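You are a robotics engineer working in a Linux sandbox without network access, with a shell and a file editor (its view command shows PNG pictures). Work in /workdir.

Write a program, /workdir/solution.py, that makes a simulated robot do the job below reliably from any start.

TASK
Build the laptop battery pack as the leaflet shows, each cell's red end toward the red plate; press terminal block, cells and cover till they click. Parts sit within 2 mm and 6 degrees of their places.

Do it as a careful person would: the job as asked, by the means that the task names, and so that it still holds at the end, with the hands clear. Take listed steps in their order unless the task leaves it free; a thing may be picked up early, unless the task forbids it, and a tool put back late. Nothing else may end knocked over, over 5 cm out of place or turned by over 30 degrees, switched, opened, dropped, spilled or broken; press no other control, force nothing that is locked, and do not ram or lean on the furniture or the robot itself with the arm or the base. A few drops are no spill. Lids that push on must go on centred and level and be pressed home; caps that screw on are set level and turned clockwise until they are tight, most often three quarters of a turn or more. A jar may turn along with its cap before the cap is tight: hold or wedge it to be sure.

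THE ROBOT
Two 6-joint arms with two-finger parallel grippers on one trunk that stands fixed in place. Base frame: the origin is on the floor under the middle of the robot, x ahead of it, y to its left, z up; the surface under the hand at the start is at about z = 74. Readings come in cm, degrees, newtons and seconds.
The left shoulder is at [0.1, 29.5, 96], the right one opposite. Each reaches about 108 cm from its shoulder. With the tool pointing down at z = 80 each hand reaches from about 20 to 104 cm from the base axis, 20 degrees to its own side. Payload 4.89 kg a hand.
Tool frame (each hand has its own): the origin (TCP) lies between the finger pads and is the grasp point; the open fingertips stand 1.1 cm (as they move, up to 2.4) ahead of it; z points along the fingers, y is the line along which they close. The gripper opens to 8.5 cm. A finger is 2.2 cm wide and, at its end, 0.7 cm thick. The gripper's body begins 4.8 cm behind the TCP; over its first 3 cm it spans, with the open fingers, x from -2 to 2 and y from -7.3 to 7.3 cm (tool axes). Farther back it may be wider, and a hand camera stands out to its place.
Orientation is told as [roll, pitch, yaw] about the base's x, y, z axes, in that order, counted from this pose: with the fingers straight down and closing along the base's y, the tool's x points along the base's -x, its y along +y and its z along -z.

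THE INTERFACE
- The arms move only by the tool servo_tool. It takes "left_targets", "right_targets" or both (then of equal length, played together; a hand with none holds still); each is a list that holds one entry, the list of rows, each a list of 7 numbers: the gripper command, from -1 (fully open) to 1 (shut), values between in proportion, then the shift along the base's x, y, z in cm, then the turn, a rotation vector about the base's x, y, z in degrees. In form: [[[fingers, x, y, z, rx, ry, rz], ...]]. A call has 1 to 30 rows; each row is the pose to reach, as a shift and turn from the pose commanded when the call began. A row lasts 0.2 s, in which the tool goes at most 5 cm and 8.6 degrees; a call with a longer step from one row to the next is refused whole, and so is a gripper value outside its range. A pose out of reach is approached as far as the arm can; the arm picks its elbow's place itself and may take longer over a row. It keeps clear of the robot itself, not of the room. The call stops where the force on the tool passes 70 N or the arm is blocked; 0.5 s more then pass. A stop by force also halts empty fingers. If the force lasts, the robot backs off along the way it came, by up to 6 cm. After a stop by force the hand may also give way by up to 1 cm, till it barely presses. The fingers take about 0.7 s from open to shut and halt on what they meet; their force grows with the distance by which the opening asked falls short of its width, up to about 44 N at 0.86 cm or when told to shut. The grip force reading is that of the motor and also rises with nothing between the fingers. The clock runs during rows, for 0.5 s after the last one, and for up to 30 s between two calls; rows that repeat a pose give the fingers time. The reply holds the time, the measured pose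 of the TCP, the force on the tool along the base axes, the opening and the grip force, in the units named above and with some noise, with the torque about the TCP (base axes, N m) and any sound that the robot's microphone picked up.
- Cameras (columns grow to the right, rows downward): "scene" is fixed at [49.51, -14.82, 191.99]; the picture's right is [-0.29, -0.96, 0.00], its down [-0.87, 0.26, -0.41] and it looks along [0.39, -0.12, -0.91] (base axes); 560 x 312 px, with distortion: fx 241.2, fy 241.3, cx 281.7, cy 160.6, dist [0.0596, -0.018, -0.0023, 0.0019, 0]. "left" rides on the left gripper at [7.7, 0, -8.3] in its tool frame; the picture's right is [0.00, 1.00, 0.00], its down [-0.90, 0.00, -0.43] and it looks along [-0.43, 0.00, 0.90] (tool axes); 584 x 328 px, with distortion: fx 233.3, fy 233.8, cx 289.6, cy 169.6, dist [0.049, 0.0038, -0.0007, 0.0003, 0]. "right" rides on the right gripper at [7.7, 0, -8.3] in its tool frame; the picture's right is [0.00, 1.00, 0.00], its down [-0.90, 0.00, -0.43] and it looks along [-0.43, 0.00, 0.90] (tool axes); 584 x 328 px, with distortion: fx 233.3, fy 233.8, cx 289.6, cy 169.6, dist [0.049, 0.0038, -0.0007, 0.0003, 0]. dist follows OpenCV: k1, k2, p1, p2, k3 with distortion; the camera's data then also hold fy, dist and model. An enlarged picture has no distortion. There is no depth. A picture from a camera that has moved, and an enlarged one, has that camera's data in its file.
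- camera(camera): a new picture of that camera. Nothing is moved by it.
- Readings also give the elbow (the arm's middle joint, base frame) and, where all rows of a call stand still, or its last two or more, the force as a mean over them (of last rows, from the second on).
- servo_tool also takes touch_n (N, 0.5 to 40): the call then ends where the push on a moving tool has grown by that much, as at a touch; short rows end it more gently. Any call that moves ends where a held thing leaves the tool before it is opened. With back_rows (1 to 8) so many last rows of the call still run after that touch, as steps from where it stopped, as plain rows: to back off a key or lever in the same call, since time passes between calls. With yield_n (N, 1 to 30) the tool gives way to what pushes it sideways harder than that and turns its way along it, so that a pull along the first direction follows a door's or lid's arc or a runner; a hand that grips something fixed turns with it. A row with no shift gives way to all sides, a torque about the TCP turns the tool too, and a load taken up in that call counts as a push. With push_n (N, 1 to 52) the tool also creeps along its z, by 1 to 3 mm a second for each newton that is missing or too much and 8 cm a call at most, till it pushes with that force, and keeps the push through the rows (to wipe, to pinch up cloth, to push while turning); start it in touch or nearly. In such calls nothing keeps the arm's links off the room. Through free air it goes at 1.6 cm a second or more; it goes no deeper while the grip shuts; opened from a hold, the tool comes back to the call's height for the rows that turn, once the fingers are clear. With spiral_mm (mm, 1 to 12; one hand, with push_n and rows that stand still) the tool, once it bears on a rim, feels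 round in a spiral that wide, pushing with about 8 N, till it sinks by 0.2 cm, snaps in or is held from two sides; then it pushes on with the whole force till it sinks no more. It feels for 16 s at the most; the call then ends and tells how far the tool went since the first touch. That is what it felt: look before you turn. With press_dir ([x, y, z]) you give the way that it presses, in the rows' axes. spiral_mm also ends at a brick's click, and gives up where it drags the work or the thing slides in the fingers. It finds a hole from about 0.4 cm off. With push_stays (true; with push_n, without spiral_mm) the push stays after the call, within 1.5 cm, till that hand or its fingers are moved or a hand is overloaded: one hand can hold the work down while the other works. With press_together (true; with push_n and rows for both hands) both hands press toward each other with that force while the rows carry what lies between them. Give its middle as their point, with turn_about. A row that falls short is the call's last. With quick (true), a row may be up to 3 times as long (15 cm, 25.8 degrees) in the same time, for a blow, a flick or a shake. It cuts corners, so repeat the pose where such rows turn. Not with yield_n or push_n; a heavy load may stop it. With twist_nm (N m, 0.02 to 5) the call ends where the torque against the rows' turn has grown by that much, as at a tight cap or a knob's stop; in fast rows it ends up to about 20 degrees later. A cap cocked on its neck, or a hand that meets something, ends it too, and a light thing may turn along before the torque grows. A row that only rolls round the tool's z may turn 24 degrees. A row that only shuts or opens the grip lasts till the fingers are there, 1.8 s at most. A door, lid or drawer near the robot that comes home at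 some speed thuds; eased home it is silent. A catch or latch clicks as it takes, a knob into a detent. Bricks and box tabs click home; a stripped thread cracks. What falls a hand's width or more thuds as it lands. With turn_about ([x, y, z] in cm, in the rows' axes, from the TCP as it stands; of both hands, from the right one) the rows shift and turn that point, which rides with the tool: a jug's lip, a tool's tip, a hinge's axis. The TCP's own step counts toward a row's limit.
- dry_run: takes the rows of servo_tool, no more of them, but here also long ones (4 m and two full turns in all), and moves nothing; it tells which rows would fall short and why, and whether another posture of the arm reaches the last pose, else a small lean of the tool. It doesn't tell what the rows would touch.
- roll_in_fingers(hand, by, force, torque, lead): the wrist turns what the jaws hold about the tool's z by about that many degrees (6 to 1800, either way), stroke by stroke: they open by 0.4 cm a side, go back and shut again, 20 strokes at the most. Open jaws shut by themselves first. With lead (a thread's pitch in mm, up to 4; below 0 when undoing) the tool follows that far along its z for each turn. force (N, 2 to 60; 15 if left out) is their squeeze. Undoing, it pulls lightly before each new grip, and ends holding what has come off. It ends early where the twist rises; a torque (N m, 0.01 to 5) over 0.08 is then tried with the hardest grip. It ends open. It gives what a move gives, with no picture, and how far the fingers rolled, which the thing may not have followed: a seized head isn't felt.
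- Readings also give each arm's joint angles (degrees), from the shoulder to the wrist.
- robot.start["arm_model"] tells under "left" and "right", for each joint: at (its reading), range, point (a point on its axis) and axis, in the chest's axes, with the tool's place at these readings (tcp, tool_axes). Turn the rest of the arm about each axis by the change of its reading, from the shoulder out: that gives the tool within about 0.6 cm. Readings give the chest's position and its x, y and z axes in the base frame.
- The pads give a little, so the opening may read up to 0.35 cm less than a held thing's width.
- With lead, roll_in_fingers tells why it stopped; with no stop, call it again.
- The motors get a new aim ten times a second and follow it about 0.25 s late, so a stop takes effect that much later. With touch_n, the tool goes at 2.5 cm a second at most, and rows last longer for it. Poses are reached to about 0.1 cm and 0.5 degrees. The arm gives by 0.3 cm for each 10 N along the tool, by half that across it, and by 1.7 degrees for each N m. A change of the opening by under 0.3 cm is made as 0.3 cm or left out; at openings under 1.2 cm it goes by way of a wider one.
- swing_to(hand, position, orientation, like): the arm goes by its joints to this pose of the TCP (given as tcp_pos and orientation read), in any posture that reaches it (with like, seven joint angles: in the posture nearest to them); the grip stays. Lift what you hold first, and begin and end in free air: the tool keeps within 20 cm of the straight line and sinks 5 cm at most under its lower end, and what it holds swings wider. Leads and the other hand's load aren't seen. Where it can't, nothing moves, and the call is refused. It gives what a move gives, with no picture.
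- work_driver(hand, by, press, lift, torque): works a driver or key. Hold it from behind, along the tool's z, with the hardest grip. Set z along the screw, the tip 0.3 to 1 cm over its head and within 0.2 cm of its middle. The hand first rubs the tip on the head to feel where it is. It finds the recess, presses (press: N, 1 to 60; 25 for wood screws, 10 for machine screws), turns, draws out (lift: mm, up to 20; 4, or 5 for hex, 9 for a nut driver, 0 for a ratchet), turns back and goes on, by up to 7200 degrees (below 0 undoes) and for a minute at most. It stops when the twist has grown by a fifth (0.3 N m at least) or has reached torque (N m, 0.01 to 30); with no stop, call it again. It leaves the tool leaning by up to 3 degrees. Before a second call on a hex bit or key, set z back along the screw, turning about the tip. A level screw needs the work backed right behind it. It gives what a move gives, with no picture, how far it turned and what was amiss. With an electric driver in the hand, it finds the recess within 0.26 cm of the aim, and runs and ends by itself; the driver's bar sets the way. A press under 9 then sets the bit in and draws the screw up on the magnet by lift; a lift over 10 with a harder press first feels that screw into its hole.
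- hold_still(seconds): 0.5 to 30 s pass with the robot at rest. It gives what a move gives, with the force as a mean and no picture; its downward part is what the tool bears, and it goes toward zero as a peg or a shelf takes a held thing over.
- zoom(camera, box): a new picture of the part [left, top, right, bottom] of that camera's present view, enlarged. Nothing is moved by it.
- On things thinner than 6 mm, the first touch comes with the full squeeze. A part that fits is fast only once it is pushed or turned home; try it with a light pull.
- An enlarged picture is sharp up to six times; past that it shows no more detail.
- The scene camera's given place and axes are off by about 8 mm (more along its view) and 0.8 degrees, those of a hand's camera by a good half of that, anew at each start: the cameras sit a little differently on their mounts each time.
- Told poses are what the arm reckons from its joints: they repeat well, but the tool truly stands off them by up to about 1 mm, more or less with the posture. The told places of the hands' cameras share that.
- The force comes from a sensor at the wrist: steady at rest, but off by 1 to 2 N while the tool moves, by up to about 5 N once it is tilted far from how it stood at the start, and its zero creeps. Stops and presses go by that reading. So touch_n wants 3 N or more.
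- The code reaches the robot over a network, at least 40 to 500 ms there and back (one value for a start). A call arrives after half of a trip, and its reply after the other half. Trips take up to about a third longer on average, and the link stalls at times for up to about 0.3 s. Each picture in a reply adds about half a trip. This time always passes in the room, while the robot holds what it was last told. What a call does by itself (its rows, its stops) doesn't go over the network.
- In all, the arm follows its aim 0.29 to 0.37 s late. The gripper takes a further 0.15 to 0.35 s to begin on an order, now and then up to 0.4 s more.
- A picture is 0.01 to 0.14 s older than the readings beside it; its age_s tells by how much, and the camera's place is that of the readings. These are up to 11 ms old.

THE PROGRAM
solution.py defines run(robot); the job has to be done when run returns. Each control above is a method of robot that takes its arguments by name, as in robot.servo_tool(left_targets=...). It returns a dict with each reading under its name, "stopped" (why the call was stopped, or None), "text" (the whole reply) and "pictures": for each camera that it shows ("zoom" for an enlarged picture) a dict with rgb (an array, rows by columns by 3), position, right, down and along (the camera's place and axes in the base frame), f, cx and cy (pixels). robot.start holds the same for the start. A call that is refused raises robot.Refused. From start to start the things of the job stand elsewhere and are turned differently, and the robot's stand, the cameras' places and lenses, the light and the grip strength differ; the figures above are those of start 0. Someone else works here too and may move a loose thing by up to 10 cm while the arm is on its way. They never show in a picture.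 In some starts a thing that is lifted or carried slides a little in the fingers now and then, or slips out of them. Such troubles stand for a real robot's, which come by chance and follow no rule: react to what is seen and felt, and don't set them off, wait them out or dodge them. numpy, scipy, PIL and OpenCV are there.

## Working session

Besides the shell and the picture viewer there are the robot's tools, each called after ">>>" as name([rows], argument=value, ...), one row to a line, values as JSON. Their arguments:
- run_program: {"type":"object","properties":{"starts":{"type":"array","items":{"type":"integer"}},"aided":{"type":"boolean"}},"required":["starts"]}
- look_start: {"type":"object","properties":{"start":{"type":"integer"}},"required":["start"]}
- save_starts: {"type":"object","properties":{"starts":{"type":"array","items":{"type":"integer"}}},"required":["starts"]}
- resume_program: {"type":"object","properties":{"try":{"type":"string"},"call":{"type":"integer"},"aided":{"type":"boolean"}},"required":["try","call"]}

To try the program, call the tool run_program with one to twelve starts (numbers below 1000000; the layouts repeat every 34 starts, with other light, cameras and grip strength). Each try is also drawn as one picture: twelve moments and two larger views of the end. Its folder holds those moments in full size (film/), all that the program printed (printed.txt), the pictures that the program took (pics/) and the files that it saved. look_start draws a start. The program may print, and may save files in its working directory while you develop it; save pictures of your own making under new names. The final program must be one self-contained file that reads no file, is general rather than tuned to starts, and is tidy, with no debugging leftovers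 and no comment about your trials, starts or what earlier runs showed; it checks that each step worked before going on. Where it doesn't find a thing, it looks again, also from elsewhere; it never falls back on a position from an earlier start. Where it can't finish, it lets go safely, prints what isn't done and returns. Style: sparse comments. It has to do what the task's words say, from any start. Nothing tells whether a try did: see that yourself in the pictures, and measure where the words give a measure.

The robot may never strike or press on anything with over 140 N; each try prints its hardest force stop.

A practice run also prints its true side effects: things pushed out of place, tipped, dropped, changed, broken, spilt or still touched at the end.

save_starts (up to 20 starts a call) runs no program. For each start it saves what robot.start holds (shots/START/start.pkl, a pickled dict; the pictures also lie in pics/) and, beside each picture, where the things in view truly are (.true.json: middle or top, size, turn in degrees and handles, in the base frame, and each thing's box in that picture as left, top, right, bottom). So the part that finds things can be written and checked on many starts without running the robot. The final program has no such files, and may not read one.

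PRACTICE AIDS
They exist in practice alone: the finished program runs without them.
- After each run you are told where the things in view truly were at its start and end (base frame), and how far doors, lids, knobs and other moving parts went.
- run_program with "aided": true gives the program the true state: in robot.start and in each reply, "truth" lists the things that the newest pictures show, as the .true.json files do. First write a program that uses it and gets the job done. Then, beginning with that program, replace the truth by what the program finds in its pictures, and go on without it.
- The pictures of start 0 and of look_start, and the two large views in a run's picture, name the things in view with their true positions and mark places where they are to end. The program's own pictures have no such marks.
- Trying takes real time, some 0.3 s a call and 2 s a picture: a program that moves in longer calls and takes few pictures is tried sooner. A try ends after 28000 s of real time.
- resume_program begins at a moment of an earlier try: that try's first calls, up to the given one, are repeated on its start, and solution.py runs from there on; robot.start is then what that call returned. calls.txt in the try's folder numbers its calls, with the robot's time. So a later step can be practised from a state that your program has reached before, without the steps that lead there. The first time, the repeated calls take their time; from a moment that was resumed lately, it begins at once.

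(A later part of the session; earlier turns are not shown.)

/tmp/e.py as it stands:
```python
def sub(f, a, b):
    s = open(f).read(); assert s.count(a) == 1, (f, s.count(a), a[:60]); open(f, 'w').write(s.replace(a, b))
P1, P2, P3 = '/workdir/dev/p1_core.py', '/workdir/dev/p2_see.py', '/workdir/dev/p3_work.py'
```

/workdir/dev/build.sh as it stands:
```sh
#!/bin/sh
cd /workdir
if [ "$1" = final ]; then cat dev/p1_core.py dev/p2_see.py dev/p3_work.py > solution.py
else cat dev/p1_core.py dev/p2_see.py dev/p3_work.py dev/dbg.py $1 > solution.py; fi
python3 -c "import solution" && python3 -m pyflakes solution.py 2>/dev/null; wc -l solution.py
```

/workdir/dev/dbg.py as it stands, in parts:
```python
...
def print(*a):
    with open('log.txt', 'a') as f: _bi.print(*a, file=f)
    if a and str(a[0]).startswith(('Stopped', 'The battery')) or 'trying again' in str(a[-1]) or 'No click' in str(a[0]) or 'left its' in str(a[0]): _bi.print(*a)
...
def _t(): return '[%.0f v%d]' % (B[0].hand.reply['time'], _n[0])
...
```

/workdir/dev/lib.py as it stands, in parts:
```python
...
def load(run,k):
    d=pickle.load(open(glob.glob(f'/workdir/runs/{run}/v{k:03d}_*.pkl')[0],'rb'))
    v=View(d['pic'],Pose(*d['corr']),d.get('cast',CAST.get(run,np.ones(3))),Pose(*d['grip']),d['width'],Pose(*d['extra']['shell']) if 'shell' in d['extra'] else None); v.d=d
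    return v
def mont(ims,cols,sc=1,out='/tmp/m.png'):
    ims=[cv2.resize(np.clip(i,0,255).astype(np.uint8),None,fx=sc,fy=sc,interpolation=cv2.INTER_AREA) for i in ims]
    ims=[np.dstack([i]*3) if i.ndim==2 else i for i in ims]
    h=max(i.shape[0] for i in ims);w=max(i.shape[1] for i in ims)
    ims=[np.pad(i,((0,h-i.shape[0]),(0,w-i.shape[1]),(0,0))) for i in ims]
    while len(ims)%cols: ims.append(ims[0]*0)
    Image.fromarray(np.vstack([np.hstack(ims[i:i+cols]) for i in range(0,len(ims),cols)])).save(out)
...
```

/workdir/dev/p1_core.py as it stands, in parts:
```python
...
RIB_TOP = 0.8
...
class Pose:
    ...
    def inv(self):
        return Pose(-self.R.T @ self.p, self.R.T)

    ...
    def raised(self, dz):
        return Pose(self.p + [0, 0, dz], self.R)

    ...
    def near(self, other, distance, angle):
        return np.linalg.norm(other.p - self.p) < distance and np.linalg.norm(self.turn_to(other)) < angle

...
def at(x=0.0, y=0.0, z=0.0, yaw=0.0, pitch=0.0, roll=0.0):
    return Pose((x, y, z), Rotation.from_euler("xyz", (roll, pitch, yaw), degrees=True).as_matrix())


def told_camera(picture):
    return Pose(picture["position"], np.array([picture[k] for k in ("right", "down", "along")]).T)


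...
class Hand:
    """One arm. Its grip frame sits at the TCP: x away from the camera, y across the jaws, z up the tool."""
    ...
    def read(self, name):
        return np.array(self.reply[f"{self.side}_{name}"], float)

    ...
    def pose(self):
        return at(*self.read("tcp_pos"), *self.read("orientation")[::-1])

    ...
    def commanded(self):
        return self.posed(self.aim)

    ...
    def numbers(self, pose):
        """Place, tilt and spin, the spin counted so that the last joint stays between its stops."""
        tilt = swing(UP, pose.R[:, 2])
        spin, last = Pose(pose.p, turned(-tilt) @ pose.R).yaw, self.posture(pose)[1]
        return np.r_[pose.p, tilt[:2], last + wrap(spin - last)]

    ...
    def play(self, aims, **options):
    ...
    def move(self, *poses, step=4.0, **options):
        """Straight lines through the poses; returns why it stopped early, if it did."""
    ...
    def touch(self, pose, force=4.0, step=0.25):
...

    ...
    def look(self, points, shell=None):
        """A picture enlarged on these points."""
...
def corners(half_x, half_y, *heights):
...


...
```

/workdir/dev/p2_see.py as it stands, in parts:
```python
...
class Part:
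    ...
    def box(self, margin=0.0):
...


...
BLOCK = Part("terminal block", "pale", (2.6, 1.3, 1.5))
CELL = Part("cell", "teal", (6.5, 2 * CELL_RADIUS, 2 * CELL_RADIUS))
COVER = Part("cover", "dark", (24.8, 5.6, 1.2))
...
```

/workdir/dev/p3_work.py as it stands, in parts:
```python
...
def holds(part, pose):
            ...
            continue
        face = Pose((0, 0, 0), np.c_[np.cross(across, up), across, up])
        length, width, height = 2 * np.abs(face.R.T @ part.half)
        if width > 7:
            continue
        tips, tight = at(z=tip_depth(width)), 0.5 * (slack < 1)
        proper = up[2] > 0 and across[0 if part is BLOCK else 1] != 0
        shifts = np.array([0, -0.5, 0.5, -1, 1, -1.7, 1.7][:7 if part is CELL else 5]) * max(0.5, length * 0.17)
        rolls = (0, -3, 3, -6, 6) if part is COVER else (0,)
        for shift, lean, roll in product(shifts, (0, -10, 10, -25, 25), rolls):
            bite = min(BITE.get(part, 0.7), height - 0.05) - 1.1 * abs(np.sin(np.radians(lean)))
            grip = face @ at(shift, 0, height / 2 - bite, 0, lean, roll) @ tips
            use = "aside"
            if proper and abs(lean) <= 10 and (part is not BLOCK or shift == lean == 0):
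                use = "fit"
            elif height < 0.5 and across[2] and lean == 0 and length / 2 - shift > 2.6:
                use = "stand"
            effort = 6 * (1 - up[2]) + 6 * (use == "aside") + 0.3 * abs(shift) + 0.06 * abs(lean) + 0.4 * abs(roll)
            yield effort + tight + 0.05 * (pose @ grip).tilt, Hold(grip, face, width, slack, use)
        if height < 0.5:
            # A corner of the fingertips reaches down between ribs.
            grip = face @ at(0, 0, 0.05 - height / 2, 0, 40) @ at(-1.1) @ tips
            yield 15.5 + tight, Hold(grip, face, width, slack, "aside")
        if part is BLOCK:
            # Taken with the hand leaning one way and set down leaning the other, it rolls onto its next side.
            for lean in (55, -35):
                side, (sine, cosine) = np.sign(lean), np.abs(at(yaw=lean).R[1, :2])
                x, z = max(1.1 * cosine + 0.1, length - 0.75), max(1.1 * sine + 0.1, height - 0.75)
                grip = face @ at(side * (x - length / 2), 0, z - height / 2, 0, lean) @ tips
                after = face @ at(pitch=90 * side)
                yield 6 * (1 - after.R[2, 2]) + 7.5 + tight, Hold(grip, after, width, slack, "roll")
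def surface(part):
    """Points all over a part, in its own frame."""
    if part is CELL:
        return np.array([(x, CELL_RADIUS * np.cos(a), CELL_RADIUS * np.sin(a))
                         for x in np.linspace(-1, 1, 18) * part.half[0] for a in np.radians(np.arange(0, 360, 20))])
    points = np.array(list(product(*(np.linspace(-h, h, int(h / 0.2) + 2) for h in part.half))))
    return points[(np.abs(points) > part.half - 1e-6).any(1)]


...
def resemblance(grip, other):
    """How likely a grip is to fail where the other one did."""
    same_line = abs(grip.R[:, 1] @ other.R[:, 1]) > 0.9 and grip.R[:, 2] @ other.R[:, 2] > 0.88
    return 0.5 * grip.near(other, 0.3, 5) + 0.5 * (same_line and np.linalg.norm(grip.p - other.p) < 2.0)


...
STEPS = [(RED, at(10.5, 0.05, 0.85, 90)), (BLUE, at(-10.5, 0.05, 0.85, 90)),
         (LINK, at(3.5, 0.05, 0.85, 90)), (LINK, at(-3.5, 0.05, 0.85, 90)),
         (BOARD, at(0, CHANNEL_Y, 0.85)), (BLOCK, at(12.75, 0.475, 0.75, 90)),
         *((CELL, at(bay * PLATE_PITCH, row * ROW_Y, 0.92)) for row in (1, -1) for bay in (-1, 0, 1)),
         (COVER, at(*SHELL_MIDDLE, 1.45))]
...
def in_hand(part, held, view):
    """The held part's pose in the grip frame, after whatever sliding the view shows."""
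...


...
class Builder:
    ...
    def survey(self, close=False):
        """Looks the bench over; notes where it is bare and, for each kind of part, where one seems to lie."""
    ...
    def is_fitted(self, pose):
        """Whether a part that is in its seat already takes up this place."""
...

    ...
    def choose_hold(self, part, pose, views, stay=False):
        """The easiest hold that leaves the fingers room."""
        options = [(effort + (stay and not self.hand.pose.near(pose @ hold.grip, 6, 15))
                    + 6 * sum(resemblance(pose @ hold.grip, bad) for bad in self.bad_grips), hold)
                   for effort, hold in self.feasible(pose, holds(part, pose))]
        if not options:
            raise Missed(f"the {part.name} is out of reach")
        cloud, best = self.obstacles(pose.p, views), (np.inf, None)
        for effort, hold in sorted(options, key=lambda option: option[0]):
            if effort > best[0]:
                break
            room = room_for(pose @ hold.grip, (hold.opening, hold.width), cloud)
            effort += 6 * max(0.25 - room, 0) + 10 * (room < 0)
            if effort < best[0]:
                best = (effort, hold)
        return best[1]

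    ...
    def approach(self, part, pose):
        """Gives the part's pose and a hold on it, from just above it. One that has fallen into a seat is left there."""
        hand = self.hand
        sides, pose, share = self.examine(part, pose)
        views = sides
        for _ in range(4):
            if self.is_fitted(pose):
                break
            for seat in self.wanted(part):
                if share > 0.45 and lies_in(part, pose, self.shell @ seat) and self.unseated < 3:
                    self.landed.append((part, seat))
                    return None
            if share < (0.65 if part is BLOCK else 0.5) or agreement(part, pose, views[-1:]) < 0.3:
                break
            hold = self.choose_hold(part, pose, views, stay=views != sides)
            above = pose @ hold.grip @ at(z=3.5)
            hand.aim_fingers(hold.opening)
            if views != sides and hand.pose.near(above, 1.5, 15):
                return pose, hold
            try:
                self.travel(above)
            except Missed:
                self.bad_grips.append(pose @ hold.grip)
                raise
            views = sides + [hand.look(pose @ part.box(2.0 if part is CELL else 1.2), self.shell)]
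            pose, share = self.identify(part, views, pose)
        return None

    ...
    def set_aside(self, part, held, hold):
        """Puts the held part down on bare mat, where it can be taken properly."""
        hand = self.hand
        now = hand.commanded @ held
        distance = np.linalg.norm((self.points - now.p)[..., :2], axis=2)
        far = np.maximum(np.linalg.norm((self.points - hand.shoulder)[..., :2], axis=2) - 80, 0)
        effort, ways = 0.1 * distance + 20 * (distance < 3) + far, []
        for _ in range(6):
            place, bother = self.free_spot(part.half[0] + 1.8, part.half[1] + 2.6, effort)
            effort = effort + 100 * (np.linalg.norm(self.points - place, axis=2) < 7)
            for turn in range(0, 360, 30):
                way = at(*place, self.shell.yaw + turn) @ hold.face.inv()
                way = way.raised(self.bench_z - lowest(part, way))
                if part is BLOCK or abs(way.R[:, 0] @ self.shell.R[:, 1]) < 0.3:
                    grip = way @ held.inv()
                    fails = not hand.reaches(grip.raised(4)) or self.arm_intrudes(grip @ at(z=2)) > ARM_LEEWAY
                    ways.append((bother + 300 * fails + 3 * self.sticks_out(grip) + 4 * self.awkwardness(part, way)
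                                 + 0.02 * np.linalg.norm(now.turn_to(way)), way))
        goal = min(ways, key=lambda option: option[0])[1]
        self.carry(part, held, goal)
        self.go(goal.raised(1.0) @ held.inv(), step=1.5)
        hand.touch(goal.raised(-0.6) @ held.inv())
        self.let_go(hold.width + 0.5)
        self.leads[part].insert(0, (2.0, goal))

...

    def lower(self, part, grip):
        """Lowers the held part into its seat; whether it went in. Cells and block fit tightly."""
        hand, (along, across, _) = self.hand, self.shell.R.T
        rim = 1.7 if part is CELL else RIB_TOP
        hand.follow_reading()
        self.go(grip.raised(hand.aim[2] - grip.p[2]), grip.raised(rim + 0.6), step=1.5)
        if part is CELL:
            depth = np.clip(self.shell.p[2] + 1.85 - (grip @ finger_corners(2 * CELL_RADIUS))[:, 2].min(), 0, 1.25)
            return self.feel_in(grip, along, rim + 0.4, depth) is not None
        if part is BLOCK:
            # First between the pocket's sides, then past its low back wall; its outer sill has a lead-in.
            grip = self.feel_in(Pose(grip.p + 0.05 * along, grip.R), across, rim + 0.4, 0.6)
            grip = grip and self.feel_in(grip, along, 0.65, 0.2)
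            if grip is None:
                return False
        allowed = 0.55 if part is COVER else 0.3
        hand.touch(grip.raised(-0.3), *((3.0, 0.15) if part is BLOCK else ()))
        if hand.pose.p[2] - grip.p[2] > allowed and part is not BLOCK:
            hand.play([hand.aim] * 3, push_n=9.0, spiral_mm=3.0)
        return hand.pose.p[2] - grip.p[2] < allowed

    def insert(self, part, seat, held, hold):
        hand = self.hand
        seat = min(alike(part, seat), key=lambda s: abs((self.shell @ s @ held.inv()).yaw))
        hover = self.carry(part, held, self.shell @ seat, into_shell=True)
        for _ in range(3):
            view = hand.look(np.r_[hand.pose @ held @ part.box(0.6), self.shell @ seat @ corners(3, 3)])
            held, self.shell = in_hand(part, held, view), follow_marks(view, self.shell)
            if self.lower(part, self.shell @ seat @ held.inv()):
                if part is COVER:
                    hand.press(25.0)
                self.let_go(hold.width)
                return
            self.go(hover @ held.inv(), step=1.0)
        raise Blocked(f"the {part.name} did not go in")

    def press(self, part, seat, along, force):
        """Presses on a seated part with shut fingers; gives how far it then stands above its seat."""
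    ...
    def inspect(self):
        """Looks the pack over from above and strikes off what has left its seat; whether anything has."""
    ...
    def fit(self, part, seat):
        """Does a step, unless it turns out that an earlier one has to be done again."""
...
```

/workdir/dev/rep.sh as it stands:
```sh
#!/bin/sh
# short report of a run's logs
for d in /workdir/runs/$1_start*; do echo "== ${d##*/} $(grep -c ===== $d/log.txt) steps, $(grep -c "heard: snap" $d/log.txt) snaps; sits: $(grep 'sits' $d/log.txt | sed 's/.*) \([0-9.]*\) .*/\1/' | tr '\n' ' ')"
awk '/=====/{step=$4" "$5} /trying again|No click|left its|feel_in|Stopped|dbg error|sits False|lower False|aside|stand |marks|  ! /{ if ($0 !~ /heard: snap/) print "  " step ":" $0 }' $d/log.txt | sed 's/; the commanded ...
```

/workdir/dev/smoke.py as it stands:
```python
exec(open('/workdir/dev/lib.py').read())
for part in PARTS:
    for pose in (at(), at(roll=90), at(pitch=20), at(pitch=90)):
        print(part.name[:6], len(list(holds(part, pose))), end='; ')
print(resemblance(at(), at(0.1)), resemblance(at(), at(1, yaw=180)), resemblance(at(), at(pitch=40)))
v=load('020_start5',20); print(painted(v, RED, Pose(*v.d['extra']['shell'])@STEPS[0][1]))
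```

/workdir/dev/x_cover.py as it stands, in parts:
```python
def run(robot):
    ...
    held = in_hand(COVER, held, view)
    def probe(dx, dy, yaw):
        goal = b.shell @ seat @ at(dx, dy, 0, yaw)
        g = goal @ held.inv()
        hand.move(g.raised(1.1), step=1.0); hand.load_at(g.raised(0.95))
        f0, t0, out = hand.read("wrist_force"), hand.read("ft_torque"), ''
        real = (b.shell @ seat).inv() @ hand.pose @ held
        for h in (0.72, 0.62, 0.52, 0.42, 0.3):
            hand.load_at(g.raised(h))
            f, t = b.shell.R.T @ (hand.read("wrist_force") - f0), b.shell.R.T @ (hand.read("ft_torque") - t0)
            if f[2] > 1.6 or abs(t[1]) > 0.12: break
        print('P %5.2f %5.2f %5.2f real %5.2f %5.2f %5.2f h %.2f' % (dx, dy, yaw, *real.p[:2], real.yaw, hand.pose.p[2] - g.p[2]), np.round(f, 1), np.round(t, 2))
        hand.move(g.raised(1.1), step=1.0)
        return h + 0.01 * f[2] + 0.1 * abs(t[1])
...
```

```bash
cd /workdir; cat runs/026_start14/log.txt | cut -c1-150
```

```text
[744 v1]  inhand (0.00 -0.07 0.01 | 0.0 -0.0 0.1) true-est [ 0.03  0.02 -0.05] yaw 0.0 tilt 1
P  0.00  0.00  0.00 real  0.08 -0.03 -0.01 h 0.59 [-0.2 -0.1  2.4] [0.02 0.02 0.  ]
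P  0.00 -0.07  0.00 real  0.06 -0.04 -0.01 h 0.59 [0.1 0.  3.1] [-0.03  0.03  0.  ]
P  0.00  0.07  0.00 real  0.05  0.06 -0.01 h 0.78 [ 0.2 -0.1  1.6] [-0.02 -0.12  0.02]
P  0.00 -0.14  0.00 real -0.02 -0.19 -0.01 h 0.58 [-1.3  1.1  2.7] [ 0.02 -0.16  0.04]
P  0.00  0.14  0.00 real  0.01  0.12 -0.01 h 0.86 [-0.2 -0.7  3.7] [-0.09  0.08  0.  ]
P  0.00  0.00 -0.35 real -0.00 -0.00 -0.01 h 0.53 [-0.1 -0.9  1.5] [-0.02  0.14  0.09]
P  0.00 -0.07 -0.35 real  0.10 -0.10 -0.51 h 0.61 [-0.1 -0.2  2.6] [ 0.06  0.   -0.01]
P  0.00  0.07 -0.35 real  0.07  0.05 -0.51 h 0.81 [-0.   0.1  2.5] [-0.08  0.27  0.02]
P  0.00 -0.14 -0.35 real  0.01 -0.16 -0.41 h 0.51 [-0.6 -0.1  2.1] [ 0.06 -0.15  0.02]
P  0.00  0.14 -0.35 real  0.05  0.13 -0.41 h 0.88 [ 0.3 -0.1  3.5] [-0.15  0.17  0.  ]
P  0.00  0.00  0.35 real -0.00 -0.01  0.39 h 0.53 [-0.2  0.3  1. ] [-0.04 -0.16  0.02]
P  0.00 -0.07  0.35 real  0.09 -0.07  0.39 h 0.60 [ 0.  -0.3  3.3] [ 0.03  0.03 -0.03]
P  0.00  0.07  0.35 real  0.08  0.07  0.39 h 0.75 [ 0.1 -0.4  2.7] [-0.08 -0.17 -0.01]
P  0.00 -0.14  0.35 real  0.00 -0.17  0.39 h 0.65 [0.4 0.  2.7] [0.04 0.28 0.  ]
P  0.00  0.14  0.35 real  0.09  0.13  0.39 h 0.76 [-0.6 -0.6  1.8] [-0.14 -0.17 -0.02]
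P  0.05  0.00  0.00 real  0.08 -0.05 -0.11 h 0.27 [-3.1  1.   0.4] [-0.03  0.07  0.01]
P -0.05  0.00  0.00 real  0.03 -0.00 -0.11 h 0.27 [-0.   0.3  0.1] [-0.05 -0.    0.02]
P  0.10  0.00  0.00 real  0.16 -0.01 -0.11 h 0.63 [-1.3 -0.2  1.8] [0.08 0.09 0.04]
P -0.10  0.00  0.00 real  0.00 -0.02 -0.11 h 0.24 [-0.3 -0.5  0.7] [ 0.08 -0.03  0.01]
P  0.16  0.00  0.00 real  0.22  0.02 -0.11 h 0.66 [ 0.1 -0.1  1.9] [0.07 0.22 0.01]
P -0.16  0.00  0.00 real -0.07 -0.04 -0.11 h 0.37 [0.5 0.4 1.1] [-0.01 -0.15  0.01]
P  0.24  0.00  0.00 real  0.25 -0.06 -0.11 h 0.67 [-0.5 -0.   1.6] [0.03 0.14 0.  ]
P -0.24  0.00  0.00 real -0.19 -0.02 -0.11 h 0.41 [1.4 0.1 1.9] [ 0.02 -0.12 -0.01]
```

```bash
cd /workdir/dev; python3 - <<'EOF'
s=open('x_cover.py').read()
i=s.index('    def probe(')
open('x_cover.py','w').write(s[:i]+'''    def true_shell():
        t = [t for t in TR[0] if 'shell' in t['name']][0]
        return at(*t['centre'], t['yaw']) @ at(-1, -0.475)
    first_true, base = true_shell(), b.shell
    print([t for t in TR[0] if 'shell' in t['name']][0])
    rng = np.random.default_rng(1)
    for n in range(14):
        view = hand.look(np.r_[hand.pose @ held @ COVER.box(0.6), b.shell @ seat @ corners(3, 3)])
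        held = in_hand(COVER, held, view)
        drift = first_true.inv() @ true_shell()
        b.shell = base @ at(*drift.p[:2], 0, drift.yaw)
        off = rng.uniform(-1, 1, 3) * (0.15, 0.15, 0.5)
        g = b.shell @ seat @ at(*off[:2], 0, off[2]) @ held.inv()
        hand.move(g.raised(1.4), step=1.0)
        hand.touch(g.raised(-0.3))
        hs = [hand.pose.p[2] - g.p[2]]
        for k in range(4):
            if hs[-1] < 0.27: break
            t = np.linspace(0, 2 * np.pi, 29)[1:]
            here = Pose((*g.p[:2], hand.pose.p[2]), g.R)
            size = 1 + 0.3 * k
            rows = [hand.numbers(here @ at(0.15 * size * np.sin(a), 0.12 * size * np.sin(2 * a), 0, 0.6 * size * np.sin(5 * a))) for a in t]
            hand.play(rows + rows[-1:], push_n=6.0)
            hs.append(hand.pose.p[2] - g.p[2])
        print('W', np.round(off, 2), np.round(hs, 2), 'drift', drift, hand.read('wrist_force'))
        if hand.clicks: break
        hand.move(hand.commanded.raised(0.5), g.raised(2.2), step=0.5)
''')
EOF
./build.sh dev/x_cover.py
```

```text
1670 solution.py
```

>>> resume_program(try="025_start14", call=395, aided=true)

```text
start 14: the program ran to its end; ended at 944 s after 77 calls; force stops 0; side effects: bp lid is still touched; picture: runs/027_start14/film.png
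truly, at the start (base frame, cm): blue minus plate middle [62.8, -8.3, 75.4], turned -79.0 degrees; yellow link plate middle [64.1, -14.6, 75.4], turned -79.0 degrees; yellow link plate middle [62.2, -5.1, 75.4], turned -79.0 degrees; red plus plate middle [63.5, -11.4, 75.4], turned -79.0 degrees; protection board middle [61.6, -2.0, 75.3], turned 11.0 degrees; white terminal block middle [72.0, -53.4, 74.7], turned -160.0 degrees; lithium cell middle [75.5, -47.0, 74.9], turned 82.0 degrees; lithium cell middle [54.2, -11.0, 74.9], turned -96.0 degrees; lithium cell middle [65.5, -28.1, 74.9], turned -90.0 degrees; lithium cell middle [59.7, -29.5, 75.4], turned 93.0 degrees; lithium cell middle [51.8, -22.8, 74.9], turned -107.0 degrees; lithium cell middle [51.8, -35.0, 74.9], turned -98.0 degrees; battery pack cover middle [83.1, -22.6, 74.6], turned -86.0 degrees; cell cradle middle [61.2, -36.6, 74.5], turned -85.0 degrees; wireless card middle [38.0, -73.0, 90.1], turned -83.0 degrees; slotted parts stand middle [62.8, -8.3, 74.5], turned -79.0 degrees
truly, at the end (base frame, cm): blue minus plate middle [72.1, -11.5, 75.5], turned -90.0 degrees; lithium cell middle [71.0, -29.0, 75.6], turned -90.0 degrees; lithium cell middle [71.0, -22.0, 75.6], turned -90.0 degrees; lithium cell middle [70.9, -15.0, 75.6], turned -90.0 degrees; battery pack cover middle [72.5, -23.0, 78.0], turned -89.0 degrees; battery pack shell middle [72.5, -23.0, 75.2], turned -90.0 degrees; slotted parts stand middle [62.8, -8.3, 74.5], turned -79.0 degrees; cell cradle middle [61.2, -36.6, 74.5], turned -85.0 degrees; battery leaflet middle [101.7, -36.1, 87.3], turned -79.0 degrees
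```

```bash
cd /workdir; cat runs/027_start14/log.txt | grep -v inhand | cut -c1-250
```

```text
{'name': 'battery pack shell', 'centre': [72.5, -23.0, 75.2], 'size': [24.8, 5.6, 1.7], 'yaw': -90.0, 'tilt': 0, 'foot_top_z': [74.4, 76.1]}
[747 v2]  ! early touch 1.19 [-0.1 -0.3  2.2] [0.13 0.03 0.06]
W [ 0.    0.14 -0.36] [0.89 0.15] drift (0.00 0.00 0.00 | 0.0 0.0 0.0) [-5.   1.8  5.5]
W [ 0.13 -0.06 -0.08] [0.56 0.22] drift (0.00 0.10 0.00 | 0.0 0.0 0.0) [-1.1  4.4  4.7]
W [ 0.1  -0.03  0.05] [0.41 0.18] drift (0.00 0.00 0.00 | 0.0 0.0 0.0) [-1.5  1.9  6.1]
W [-0.14  0.08  0.04] [0.52 0.39 0.14] drift (0.00 0.00 0.00 | 0.0 0.0 0.0) [-5.   0.8  6.7]
[799 v6]  ! early touch 1.22 [ 0.  -0.1  2.2] [0.12 0.02 0.07]
W [-0.05  0.09 -0.2 ] [0.92 0.89 0.91 0.84 0.86] drift (0.00 0.10 0.00 | 0.0 0.0 0.0) [-1.8  0.3  5.5]
W [-0.01 -0.11 -0.1 ] [0.16] drift (0.00 0.10 0.00 | 0.0 0.0 0.0) [0.1 0.  2. ]
[835 v8]  ! early touch 1.19 [ 0.1 -0.4  0.2] [0.04 0.01 0.05]
W [-0.09 -0.07  0.25] [0.89 0.16] drift (0.00 0.10 0.00 | 0.0 0.0 0.0) [-1.1  0.7  5. ]
W [-0.07 -0.    0.48] [0.39 0.41 0.14] drift (0.00 0.00 0.00 | 0.0 0.0 0.0) [-2.1  1.1  5.7]
[865 v10]  ! early touch 1.21 [-0.6  0.   0.1] [-0.01 -0.09  0.06]
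W [0.14 0.07 0.04] [0.91 0.18] drift (0.00 0.00 0.00 | 0.0 0.0 0.0) [-2.4  5.2  5.3]
W [-0.07 -0.1   0.47] [0.27 0.22] drift (0.00 0.00 0.00 | 0.0 0.0 0.0) [-0.8  1.6  4.9]
W [ 0.   -0.12  0.12] [0.56 0.19] drift (-0.00 -0.10 0.00 | 0.0 0.0 0.0) [3.2 3.6 6.4]
W [0.08 0.03 0.42] [0.57 0.29 0.22] drift (0.10 -0.10 0.00 | 0.0 0.0 0.0) [ 0.1 10.3  6.6]
W [-0.14  0.01 -0.04] [0.25] drift (0.10 0.00 0.90 | 0.0 0.0 0.0) [0.7 3.6 1.5]
[922 v15]  ! early touch 0.94 [-0.1  1.2  1.4] [-0.08 -0.01  0.09]
W [-0.13  0.04  0.35] [0.64 0.38 0.38 0.15] drift (0.00 0.00 0.00 | 0.0 0.0 0.0) [-3.3  0.7  7.2]
```

```bash
cd /workdir/dev; cat > /tmp/fix.py <<'EOF'
exec(open('/tmp/e.py').read())
sub(P3, '''    def lower(self, part, grip):
''', '''    def close_over(self, grip):
        """Lowers the held cover, jiggles it under a light push till it is over all four corner posts, and presses."""
        hand, middle, clicks = self.hand, grip.p, self.hand.clicks
        hand.touch(grip.raised(-0.3))
        for size in (1.0, 1.3, 1.6, 1.9):
            height = hand.pose.p[2] - grip.p[2]
            if height < 0.28:
                break
            if height > 0.75:
                # Its front wall stands on the plates.
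                middle = middle - 0.07 * self.shell.R[:, 1]
            here = Pose((*middle[:2], hand.pose.p[2]), grip.R)
            sway = size * np.sin(np.outer(np.linspace(0, 2 * np.pi, 29)[1:], (1, 2, 0, 5))) * (0.15, 0.12, 0, 0.6)
            hand.play([hand.numbers(p) for p in (*(here @ at(*row) for row in sway), here)], push_n=6.0)
        if hand.pose.p[2] - grip.p[2] < 0.55:
            hand.press(25.0)
        return hand.clicks > clicks or hand.pose.p[2] - grip.p[2] < 0.15

    def lower(self, part, grip):
''')
sub(P3, '''        if part is CELL:
            depth = np.clip(''', '''        if part is COVER:
            return self.close_over(grip)
        if part is CELL:
            depth = np.clip(''')
sub(P3, '''        allowed = 0.55 if part is COVER else 0.3
''', '')
sub(P3, "if hand.pose.p[2] - grip.p[2] > allowed and part is not BLOCK:", "if hand.pose.p[2] - grip.p[2] > 0.3 and part is not BLOCK:")
sub(P3, "return hand.pose.p[2] - grip.p[2] < allowed", "return hand.pose.p[2] - grip.p[2] < 0.3")
sub(P3, '''                if part is COVER:
                    hand.press(25.0)
                self.let_go''', '''                self.let_go''')
sub(P3, "            if self.is_fitted(pose):\n", "            if part is not COVER and self.is_fitted(pose):\n")
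sub(P3, "rim = 1.7 if part is CELL else RIB_TOP", "rim = 1.7 if part is CELL else 0.9 if part is COVER else RIB_TOP")
EOF
python3 /tmp/fix.py; grep -A75 "===== 4" ../runs/025_start13/log.txt | grep -v "survey\|rec1\|rec2" | cut -c1-150 | head -44
```

```text
[329 v48] ===== 4 protection board
[339 v51]  rec3 (-19.82 -10.81 0.67 | -0.1 0.2 97.1) 0.63 true-est [-0.05  0.02 -0.12] yaw -0.2 tilt 0
[339 v51]  hold (0.00 0.00 2.54 | 0.0 0.0 0.0) open 1.58 fit yaw 7
[348 v51]  taken 0.33
      route [-20. -11.] [-20.   6.] [0. 6.] [0. 3.]
[350 v51]  ! FORCED DROP at (-19.81 -2.61 6.05 | -0.1 0.2 97.1)
the protection board slipped out of the fingers - trying again
[391 v58]  rec3 (-18.58 -10.83 0.28 | -68.0 0.3 97.1) 0.68 true-est [-0.04  0.01 -0.04] yaw -0.1 tilt 112
[391 v58]  hold (0.00 -2.35 0.00 | 90.0 0.0 0.0) open 3.10 stand yaw 7
[397 v58]  ! early touch 1.10 [0.5 0.7 2.2] [-0.24  0.03  0.07]
      press 3 z 3.27 [-0.1  0.8  3.1] [-0.22  0.02  0.03]
the protection board was not gripped - trying again
[438 v65]  rec3 (-18.39 -10.83 -0.03 | -89.7 0.3 97.3) 0.72 true-est [-0.04  0.02 -0.05] yaw -0.3 tilt 90
[438 v65]  hold (-1.87 -2.35 -0.00 | 90.0 0.0 0.0) open 3.10 stand yaw 7
      press 3 z 2.67 [ 0.  -0.1  3. ] [-0.02  0.01  0.01]
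      ! force right [ 0.1 -1.7  5.6] [-0.1  -0.02 -0.03] (69.47 -3.98 77.51 | 0.2 -0.1 7.1)
the protection board was not gripped - trying again
[490 v72]  rec3 (-18.47 -10.80 -0.06 | 90.0 0.1 97.1) 0.72 true-est [-0.06  0.01  0.03] yaw -0.1 tilt 90
[490 v72]  hold (1.87 2.35 0.00 | -90.0 0.0 0.0) open 3.10 stand yaw 7
      press 3 z 2.66 [ 0.  -0.8  2.7] [0.11 0.06 0.  ]
the protection board was not gripped - trying again
[549 v79]  rec3 (-18.50 -10.81 -0.02 | -89.6 0.1 97.1) 0.69 true-est [-0.05  0.03  0.04] yaw -0.2 tilt 90
[549 v79]  hold (1.87 -2.35 0.00 | -90.0 0.0 -180.0) open 3.10 stand yaw -173
      press 3 z 2.66 [0.4 0.  2.7] [-0.05  0.08  0.01]
      ! [560] stopped in row 1 (right hand): the held thing left the tool; the commanded pose is now the measured one []
the protection board was not gripped - trying again
[612 v86]  rec3 (-18.66 -10.79 -0.00 | 89.7 0.1 97.3) 0.67 true-est [ 0.03 -0.04  0.03] yaw -0.3 tilt 90
[612 v86]  hold (-1.87 2.35 0.00 | 90.0 0.0 180.0) open 3.10 stand yaw -173
      press 3 z 2.68 [ 0.3 -0.2  2.8] [0.03 0.09 0.01]
the protection board was not gripped - trying again
[664 v93]  rec3 (-18.69 -10.77 -0.01 | 89.7 0.5 97.2) 0.74 true-est [ 0.   -0.04  0.06] yaw -0.2 tilt 90
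[664 v93]  hold (-1.87 2.35 0.00 | -90.0 0.0 0.0) open 3.10 stand yaw 7
      press 3 z 2.70 [ 0.  -0.3  2.8] [0.04 0.03 0.  ]
the protection board was not gripped - trying again
[713 v100]  rec3 (-18.67 -10.78 -0.02 | -89.9 0.4 97.2) 0.70 true-est [ 0.01  0.03 -0.04] yaw -0.2 tilt 90
[713 v100]  hold (0.94 -2.35 0.00 | 90.0 0.0 0.0) open 3.10 stand yaw 7
      press 3 z 2.67 [ 0.4 -0.1  3.3] [ 0.01  0.05 -0.01]
the protection board was not gripped - trying again
[772 v107]  rec3 (-18.70 -10.77 0.01 | -89.8 0.4 97.4) 0.64 true-est [0.01 0.06 0.03] yaw -0.4 tilt 90
[772 v107]  hold (-0.70 -2.50 -0.00 | -90.0 0.0 140.0) open 3.10 aside yaw -173
      press 3 z 2.81 [-1.9 -0.7  2.1] [-0.04 -0.13  0.  ]
the protection board was not gripped - trying again
[827 v114]  rec3 (-18.69 -10.75 0.01 | -86.6 0.5 97.1) 0.69 true-est [-0.    0.06  0.04] yaw -0.2 tilt 90
[827 v114]  hold (1.87 -2.35 0.00 | 90.0 0.0 0.0) open 3.10 stand yaw 7
```

```bash
cd /workdir/dev; cat > /tmp/t.py <<'EOF'
exec(open('/workdir/dev/lib.py').read())
ims=[load('025_start13',k).rgb for k in (56,58,63,64,65,100)]
print(ims[0].shape)
mont(ims,3,0.72)
EOF
python3 /tmp/t.py
```

```text
(327, 584, 3)
```

View /tmp/m.png

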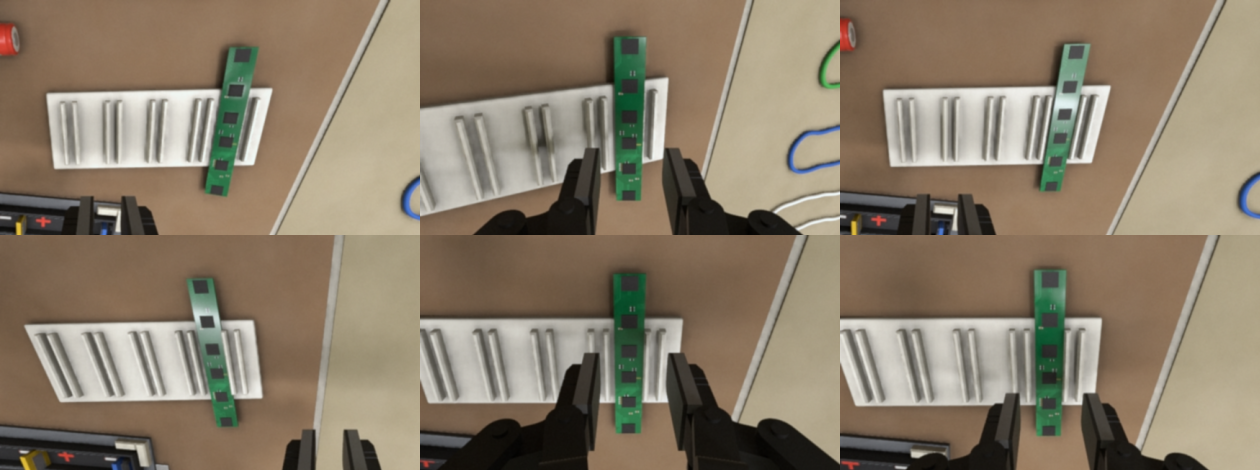

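```bash
cd /workdir/dev; cat > /tmp/fix.py <<'EOF'
exec(open('/tmp/e.py').read())
sub(P3, '''        rolls = (0, -3, 3, -6, 6) if part is COVER else (0,)
''', '''        if height < 0.5:
            shifts = np.r_[shifts, 0.6 - length / 2, length / 2 - 0.6]
        rolls = (0, -3, 3, -6, 6) if part is COVER else (0,)
''')
EOF
python3 /tmp/fix.py; python3 smoke.py; for s in 1 2 7 4 8; do :; done; ./rep.sh 025 130 | grep -v "FORCED\|slipped\|not gripped" | awk '/^==/{print; n=0; next} n<9{print; n++}' | cut -c1-150
```

```text
cover 500; cover 500; cover 500; cover 1000; cell 280; cell 280; cell 280; cell 280; plus p 200; plus p 288; plus p 200; plus p 200; minus  200; minus  288; minus  200; minus  200; link p 200; link p 288; link p 200; link p 200; protec 100; protec 144; protec 100; protec 200; termin 216; termin 216; termin 216; termin 216; 1.0 0.5 0.0
0.0
== 025_start1 13 steps, 8 snaps; sits: 0.81 0.68 0.79 0.83 0.61 0.96 0.68 0.68 0.72 0.86 0.84 0.68 0.82 
 :[50 v10] ! early touch 0.93 [0.2 0.3 0.7] [-0.02 0.01 0.02]
== 025_start13 5 steps, 0 snaps; sits: 0.81 0.72 0.90 0.88 
 :[51 v10] ! early touch 0.92 [ 0.3 -0.2 1.3] [0.03 0.04 0.03]
 3 link:[306 v47] ! early touch 0.92 [-0.3 0. -0.2] [ 0.02 -0.02 0. ]
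 3 link: ! [324] ['the right tool went since the first touch: [0.02, 0.11, -0.04]']
 4 protection:[391 v58] hold (0.00 -2.35 0.00 | 90.0 0.0 0.0) open 3.10 stand yaw 7
 4 protection:[397 v58] ! early touch 1.10 [0.5 0.7 2.2] [-0.24 0.03 0.07]
 4 protection:[438 v65] hold (-1.87 -2.35 -0.00 | 90.0 0.0 0.0) open 3.10 stand yaw 7
 4 protection: ! force right [ 0.1 -1.7 5.6] [-0.1 -0.02 -0.03] (69.47 -3.98 77.51 | 0.2 -0.1 7.1)
 4 protection:[490 v72] hold (1.87 2.35 0.00 | -90.0 0.0 0.0) open 3.10 stand yaw 7
 4 protection:[549 v79] hold (1.87 -2.35 0.00 | -90.0 0.0 -180.0) open 3.10 stand yaw -173
== 025_start14 13 steps, 7 snaps; sits: 0.84 0.77 0.83 0.80 0.52 0.72 0.81 0.75 0.75 
 12 cover:the cover does not lie at its depth - trying again
 12 cover:Stopped: the cover was not found. Not fitted: cover
== 025_start2 13 steps, 8 snaps; sits: 0.90 0.70 0.90 0.84 0.67 1.00 0.75 0.75 0.99 0.87 0.83 0.80 
 :[48 v10] ! early touch 0.92 [0. 0. 1.2] [-0.01 -0.03 -0.01]
 5 terminal: ! [411] row 13 (right hand): the held thing left the tool []
 5 terminal:[462 v69] aside (-21.00 -8.75 0.12 | 0.0 0.0 -30.0)
 5 terminal: ! [483] row 8 (right hand): the held thing left the tool []
== 025_start3 13 steps, 7 snaps; sits: 0.89 0.70 0.90 0.89 0.76 0.93 0.83 0.87 0.80 0.91 0.88 
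 :[53 v10] ! early touch 0.96 [-0.4 0.2 1.2] [-0.02 -0.03 0.01]
 5 terminal:[441 v60] feel_in shift 1.2000000000000002 0.05
 12 cover:the cover does not lie at its depth - trying again
 12 cover:Stopped: the cover was not found. Not fitted: cover
== 025_start4 13 steps, 8 snaps; sits: 0.84 0.86 0.91 0.86 0.65 1.00 0.86 0.62 0.72 0.90 0.93 0.83 
 4 protection: ! [229] row 4 (right hand): the held thing left the tool []
 11 cell: ! [680] row 11 (right hand): the held thing left the tool []
== 025_start7 13 steps, 8 snaps; sits: 0.74 0.86 0.86 0.98 0.87 0.77 0.65 0.84 0.90 0.83 0.82 
 :[48 v10] ! early touch 0.93 [0.8 0.1 1.1] [-0.01 0.1 0. ]
 5 terminal:[468 v66] feel_in shift 0.65 -0.11
 10 cell:[713 v88] feel_in shift 2.1 -0.05
 12 cover:[874 v112] ! early touch 1.01 [0.4 0.4 1. ] [0.03 0.08 0. ]
 12 cover: ! [881] row 3 (right hand): it sank and bears again, or is held from two sides ['the right tool went since the first to
== 025_start8 13 steps, 8 snaps; sits: 0.84 0.70 0.84 0.86 0.77 0.82 0.80 0.68 0.77 0.84 0.84 0.70 
 4 protection:[270 v38] ! early touch 0.98 [-0.7 0.6 -0.3] [-0.05 -0.04 0. ]
 4 protection: ! [277] row 3 (right hand): it sank and bears again, or is held from two sides ['the right tool went since the firs
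 4 protection: marks 7 (-0.14 -0.11 0.00 | 0.0 0.0 -0.0) [array([1.02, 0.54, 0.54])]
 6 cell: marks 2 (0.09 0.07 0.00 | 0.0 0.0 0.2) [array([0.93, 0.57, 0.54])]
```

```bash
cd /workdir/dev; cat > mk_resume.py <<'EOF'
import sys
run, k, steps = sys.argv[1], int(sys.argv[2]), int(sys.argv[3])
open('/workdir/dev/x_resume.py', 'w').write(f'''


_run = run
def run(robot):
    import glob
    first = _pk.load(open('/workdir/shots/{run.split("start")[1]}/start.pkl', 'rb'))
    now = dict(robot.start); robot.start.update({{**first, **{{a: b for a, b in now.items() if a != 'pictures'}}}})
    d = _pk.load(open(glob.glob('/workdir/runs/{run}/v{k:03d}_*.pkl')[0], 'rb'))
    def _b(self):
        hand = self.hand
        hand.mount = at(*first['right_tcp_pos'], *first['right_orientation'][::-1]).inv() @ told_camera(first['pictures']['right'])
        self.shell, hand.correction, hand.cast = Pose(*d['extra']['shell']), Pose(*d['corr']), d['cast']
        self.done = STEPS[:d['extra']['done']]
        self.survey()
        for _ in range({steps}):
            if len(self.done) < len(STEPS):
                part, seat = next(step for step in STEPS if step not in self.done)
                if part is not COVER or not self.inspect():
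                    self.fit(part, seat)
    globals()['_bd'] = _b
    _run(robot)
''')
EOF
python3 mk_resume.py 025_start13 55 1; ./build.sh dev/x_resume.py; awk '$2>349 && $2<362' ../runs/025_start13/calls.txt
```

```text
1669 solution.py
158 350.3 s servo_tool
159 351.9 s servo_tool
160 353.8 s servo_tool
161 353.9 s zoom
162 355.7 s servo_tool
163 355.8 s zoom
164 358.8 s servo_tool
165 358.9 s zoom
166 360.7 s servo_tool
167 360.8 s zoom
```

>>> resume_program(try="025_start13", call=159)

```text
start 13: the program ran to its end; ended at 633 s after 123 calls; force stops 0; side effects: none; picture: runs/028_start13/film.png
truly, at the start (base frame, cm): blue minus plate middle [72.0, -8.6, 75.4], turned -83.0 degrees; yellow link plate middle [72.8, -14.9, 75.4], turned -83.0 degrees; yellow link plate middle [71.6, -5.4, 75.4], turned -83.0 degrees; red plus plate middle [72.4, -11.7, 75.4], turned -83.0 degrees; protection board middle [71.2, -2.2, 75.3], turned 7.0 degrees; white terminal block middle [92.8, -37.8, 74.7], turned 106.0 degrees; lithium cell middle [62.7, -24.2, 74.9], turned -91.0 degrees; lithium cell middle [62.6, -36.1, 74.9], turned -98.0 degrees; lithium cell middle [67.2, -21.9, 74.9], turned 97.0 degrees; lithium cell middle [87.9, -44.8, 74.9], turned -115.0 degrees; lithium cell middle [69.9, -34.8, 75.4], turned -110.0 degrees; lithium cell middle [74.9, -56.4, 74.9], turned 155.0 degrees; battery pack cover middle [94.0, -20.1, 74.6], turned -76.0 degrees; laptop drive middle [32.0, -60.0, 90.3], turned -83.0 degrees; cell cradle middle [70.1, -36.3, 74.5], turned -93.0 degrees; slotted parts stand middle [72.0, -8.6, 74.5], turned -83.0 degrees
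truly, at the end (base frame, cm): blue minus plate middle [82.2, -11.5, 75.5], turned -90.0 degrees; yellow link plate middle [82.2, -25.6, 75.5], turned -90.0 degrees; yellow link plate middle [82.2, -18.5, 75.5], turned -90.0 degrees; red plus plate middle [82.2, -32.5, 75.5], turned -90.0 degrees; protection board middle [84.7, -22.0, 75.5], turned -90.0 degrees; white terminal block middle [92.8, -37.8, 74.7], turned 106.0 degrees; lithium cell middle [62.7, -24.2, 74.9], turned -91.0 degrees; lithium cell middle [62.6, -36.1, 74.9], turned -98.0 degrees; lithium cell middle [67.2, -21.9, 74.9], turned 97.0 degrees; lithium cell middle [87.9, -44.8, 74.9], turned -115.0 degrees; lithium cell middle [69.9, -34.8, 75.4], turned -110.0 degrees; lithium cell middle [74.9, -56.4, 74.9], turned 155.0 degrees; battery pack cover middle [94.0, -20.1, 74.6], turned -76.0 degrees; battery pack shell middle [82.6, -23.0, 75.2], turned -90.0 degrees; slotted parts stand middle [72.0, -8.5, 74.5], turned -83.0 degrees; cell cradle middle [70.1, -36.3, 74.5], turned -93.0 degrees
the protection board was not gripped - trying again
the protection board was not gripped - trying again
the protection board was not gripped - trying again
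The battery pack is built.
```

```bash
cd /workdir; cat runs/028_start13/log.txt | grep -v "rec1\|rec2" | cut -c1-150 | head -40
```

```text
[362 v4] survey cove:0.94,0.46 cell:0.74,0.74,0.73,0.72,0.71,0.69,0.57 plus: minu: link: prot:1.22 term:0.72,0.53
[362 v4] ===== 4 protection board
[385 v7]  rec3 (-18.57 -10.82 0.29 | -67.9 0.3 97.2) 0.69 
[385 v7]  hold (0.00 -2.35 0.00 | 90.0 0.0 0.0) open 3.10 stand yaw 7
[390 v7]  ! early touch 1.11 [-0.4  0.4  1. ] [-0.14 -0.01  0.03]
      press 3 z 3.28 [ 0.5 -1.2  3.6] [-0.22  0.03  0.05]
the protection board was not gripped - trying again
[402 v11] survey cove:0.96,0.49 cell:0.74,0.74,0.73,0.72,0.71,0.69,0.57 plus: minu: link: prot:1.26 term:0.71,0.52
[424 v14]  rec3 (-18.39 -10.81 -0.04 | 89.9 0.2 97.0) 0.71 
[424 v14]  hold (-1.87 2.35 0.00 | -90.0 0.0 0.0) open 3.10 stand yaw 7
      press 3 z 2.68 [-0.2 -0.6  2.7] [ 0.09 -0.04 -0.02]
      ! force right [-0.7  1.4  5. ] [ 0.01 -0.06  0.03] (69.41 -3.82 77.51 | -0.2 0.4 6.9)
the protection board was not gripped - trying again
[447 v18] survey cove:0.91,0.49 cell:0.74,0.74,0.73,0.72,0.71,0.69,0.57 plus: minu: link: prot:1.26 term:0.75,0.50
[474 v21]  rec3 (-18.40 -10.81 0.02 | 89.6 0.6 96.9) 0.76 
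[477 v22]  rec3 (-18.39 -10.81 -0.01 | 89.6 0.3 96.9) 0.72 
[482 v23]  rec3 (-18.40 -10.81 0.02 | 89.5 0.7 96.8) 0.74 
[486 v24]  rec3 (-18.37 -10.81 -0.01 | -90.0 0.4 97.0) 0.72 
[497 v28] survey cove:0.95,0.48 cell:0.74,0.74,0.73,0.72,0.71,0.69,0.57 plus: minu: link: prot:1.26 term:0.72,0.57
[519 v31]  rec3 (-18.38 -10.79 0.01 | 89.7 0.6 96.9) 0.73 
[523 v32]  rec3 (-18.37 -10.79 -0.01 | 90.0 0.4 97.0) 0.71 
[523 v32]  hold (1.87 2.35 0.00 | -90.0 0.0 0.0) open 3.10 stand yaw 7
      press 3 z 2.68 [-0.3 -0.6  2.7] [ 0.04 -0.01  0.01]
the protection board was not gripped - trying again
[544 v36] survey cove:0.96,0.49 cell:0.74,0.74,0.73,0.72,0.71,0.69,0.57 plus: minu: link: prot:1.28 term:0.71,0.49
[568 v39]  rec3 (-18.35 -10.79 -0.04 | 89.7 -0.0 96.8) 0.74 
[568 v39]  hold (-4.90 2.35 -0.00 | -90.0 0.0 0.0) open 3.10 stand yaw 7
[577 v39]  taken 1.72
[583 v40]  inhand (0.00 0.00 0.05 | 0.0 -0.3 -0.0) 
[583 v40]  left grasp True 0.33 [-0.6  0.3  1. ] (62.15 -11.09 84.11 | -54.8 0.1 46.1) (62.14 -11.08 84.11 | -55.0 0.1 46.1) [ 29.7  47.8   0.  104.  
[604 v40]  stood (0.29 0.00 -2.56 | -0.0 -0.0 0.0) 0.33
      route [ -8. -16.] [-2. -9.] [ 0. -5.] [0. 3.]
[620 v41]  inhand (-0.11 0.07 0.10 | 0.0 -0.4 0.0) 
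[624 v41]  lower True (-0.04 0.03 -0.01 | 0.0 -0.1 0.2) [1.2 0.4 0.9]
[629 v42]  sits True (0.03 0.09 -0.01 | -0.2 0.2 0.1) 0.58 
The battery pack is built.
```

```bash
cd /workdir/dev; cat > /tmp/fix.py <<'EOF'
exec(open('/tmp/e.py').read())
sub(P3, "not self.hand.pose.near(pose @ hold.grip, 6, 15))", "not self.hand.pose.near(pose @ hold.grip @ at(z=3.5), 1.5, 15))")
sub(P3, "0.5 * (same_line and np.linalg.norm(grip.p - other.p) < 2.0)", "0.5 * same_line * np.exp(-np.sum((grip.p - other.p) ** 2) / 6)")
EOF
python3 /tmp/fix.py; python3 smoke.py | tail -2 | cut -c300-; cat >> dbg.py <<'EOF'
_pl3 = Hand.play
def _play3(self, aims, **o):
    z = self.pose.p[2]; r = _pl3(self, aims, **o)
    if o.get('push_n') == 6.0: print(_t(), ' ! jiggle sank %.2f' % (z - self.pose.p[2]))
    return r
Hand.play = _play3
EOF
cat > x_lid.py <<'EOF'


_co = Builder.close_over
_k = [0]
def _co2(self, grip):
    _k[0] += 1
    off = self.shell.R @ (-0.1, 0.1, 0) if _k[0] == 1 else np.zeros(3)
    return _co(self, Pose(grip.p + off, grip.R))
Builder.close_over = _co2
EOF
python3 mk_resume.py 025_start3 108 1; ./build.sh "dev/x_resume.py dev/x_lid.py"; awk '$2>864 && $2<874' ../runs/025_start3/calls.txt
```

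```text
; termin 216; termin 216; 0.9991673607254694 0.42324086244530706 0.0

1684 solution.py
430 865.1 s servo_tool
431 865.4 s zoom
432 869.3 s servo_tool
433 869.6 s zoom
434 873.4 s servo_tool
435 873.7 s zoom
```

>>> resume_program(try="025_start3", call=433)

```text
start 3: the program ran to its end; ended at 972 s after 45 calls; force stops 0; side effects: none; picture: runs/029_start3/film.png
truly, at the start (base frame, cm): blue minus plate middle [73.8, -13.9, 75.4], turned -99.0 degrees; yellow link plate middle [72.8, -20.3, 75.4], turned -99.0 degrees; yellow link plate middle [74.3, -10.8, 75.4], turned -99.0 degrees; red plus plate middle [73.3, -17.1, 75.4], turned -99.0 degrees; protection board middle [74.8, -7.6, 75.3], turned -9.0 degrees; white terminal block middle [63.0, -32.4, 74.7], turned -69.0 degrees; lithium cell middle [86.0, -55.4, 74.9], turned -129.0 degrees; lithium cell middle [87.5, -46.2, 74.9], turned 94.0 degrees; lithium cell middle [81.7, -47.4, 74.9], turned -81.0 degrees; lithium cell middle [62.6, -47.4, 74.9], turned 92.0 degrees; lithium cell middle [74.2, -35.7, 75.4], turned -164.0 degrees; lithium cell middle [65.5, -26.6, 74.9], turned -27.0 degrees; battery pack cover middle [94.5, -41.3, 74.6], turned 90.0 degrees; laptop drive middle [32.0, -65.0, 90.3], turned -83.0 degrees; wireless card middle [43.0, -78.0, 90.1], turned -90.0 degrees; wireless card middle [48.0, -78.0, 90.1], turned -83.0 degrees
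truly, at the end (base frame, cm): blue minus plate middle [82.1, -16.5, 75.5], turned -90.0 degrees; yellow link plate middle [82.2, -30.4, 75.5], turned -90.0 degrees; yellow link plate middle [82.2, -23.4, 75.5], turned -90.0 degrees; red plus plate middle [82.2, -37.4, 75.5], turned -90.0 degrees; protection board middle [84.8, -26.9, 75.5], turned -90.0 degrees; white terminal block middle [82.6, -39.7, 75.4], turned -90.0 degrees; lithium cell middle [81.0, -34.0, 75.6], turned -90.0 degrees; lithium cell middle [81.0, -20.0, 75.6], turned -90.0 degrees; lithium cell middle [83.2, -34.0, 75.6], turned -90.0 degrees; lithium cell middle [83.2, -27.0, 75.6], turned -90.0 degrees; battery pack cover middle [82.6, -28.0, 76.1], turned -90.0 degrees; battery pack shell middle [82.6, -28.0, 75.2], turned -90.0 degrees; slotted parts stand middle [73.8, -13.9, 74.5], turned -99.0 degrees; cell cradle middle [70.0, -41.0, 74.5], turned -90.0 degrees; battery leaflet middle [111.3, -33.9, 87.3], turned -91.0 degrees
The battery pack is built.
```

```bash
cd /workdir; cat runs/029_start3/log.txt | grep -v "rec1\|rec2\|painted" | cut -c1-150 | head -40
```

```text
[881 v4] survey cove:0.90,0.36 cell: plus: minu: link: prot: term:
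[886 v5] ===== 12 cover
[898 v7]  hold (-0.00 0.00 1.61 | 0.0 0.0 180.0) open 7.00 fit yaw -90
[908 v7]  taken 5.59
[916 v8]  inhand (0.01 -0.04 -0.00 | -0.0 0.1 0.0) 
[927 v8]  ! jiggle sank 0.13
[933 v8]  ! jiggle sank 0.26
      ! [936]  ['heard: snap']
      press 25 z 3.02 [-11.1  -3.4  25.6] [0.2  0.22 0.06]
[936 v8]  lower True (0.08 -0.02 -0.03 | 0.0 -1.2 -0.2) [-11.1  -3.4  25.6]
      press 26 z 4.35 [-7.6 -0.4 25.7] [-0.09  0.21  0.01]
[948 v8]  pressed -0.09
      press 26 z 4.32 [-8.2 -1.4 25.7] [-0.13  0.14  0.  ]
[957 v8]  pressed -0.12
      press 26 z 4.32 [-7.8  0.2 26.1] [0.02 0.11 0.03]
[966 v8]  pressed -0.12
[968 v9]  sits True (-0.16 0.03 0.03 | -0.2 0.0 -0.0) 0.77 
The battery pack is built.
```

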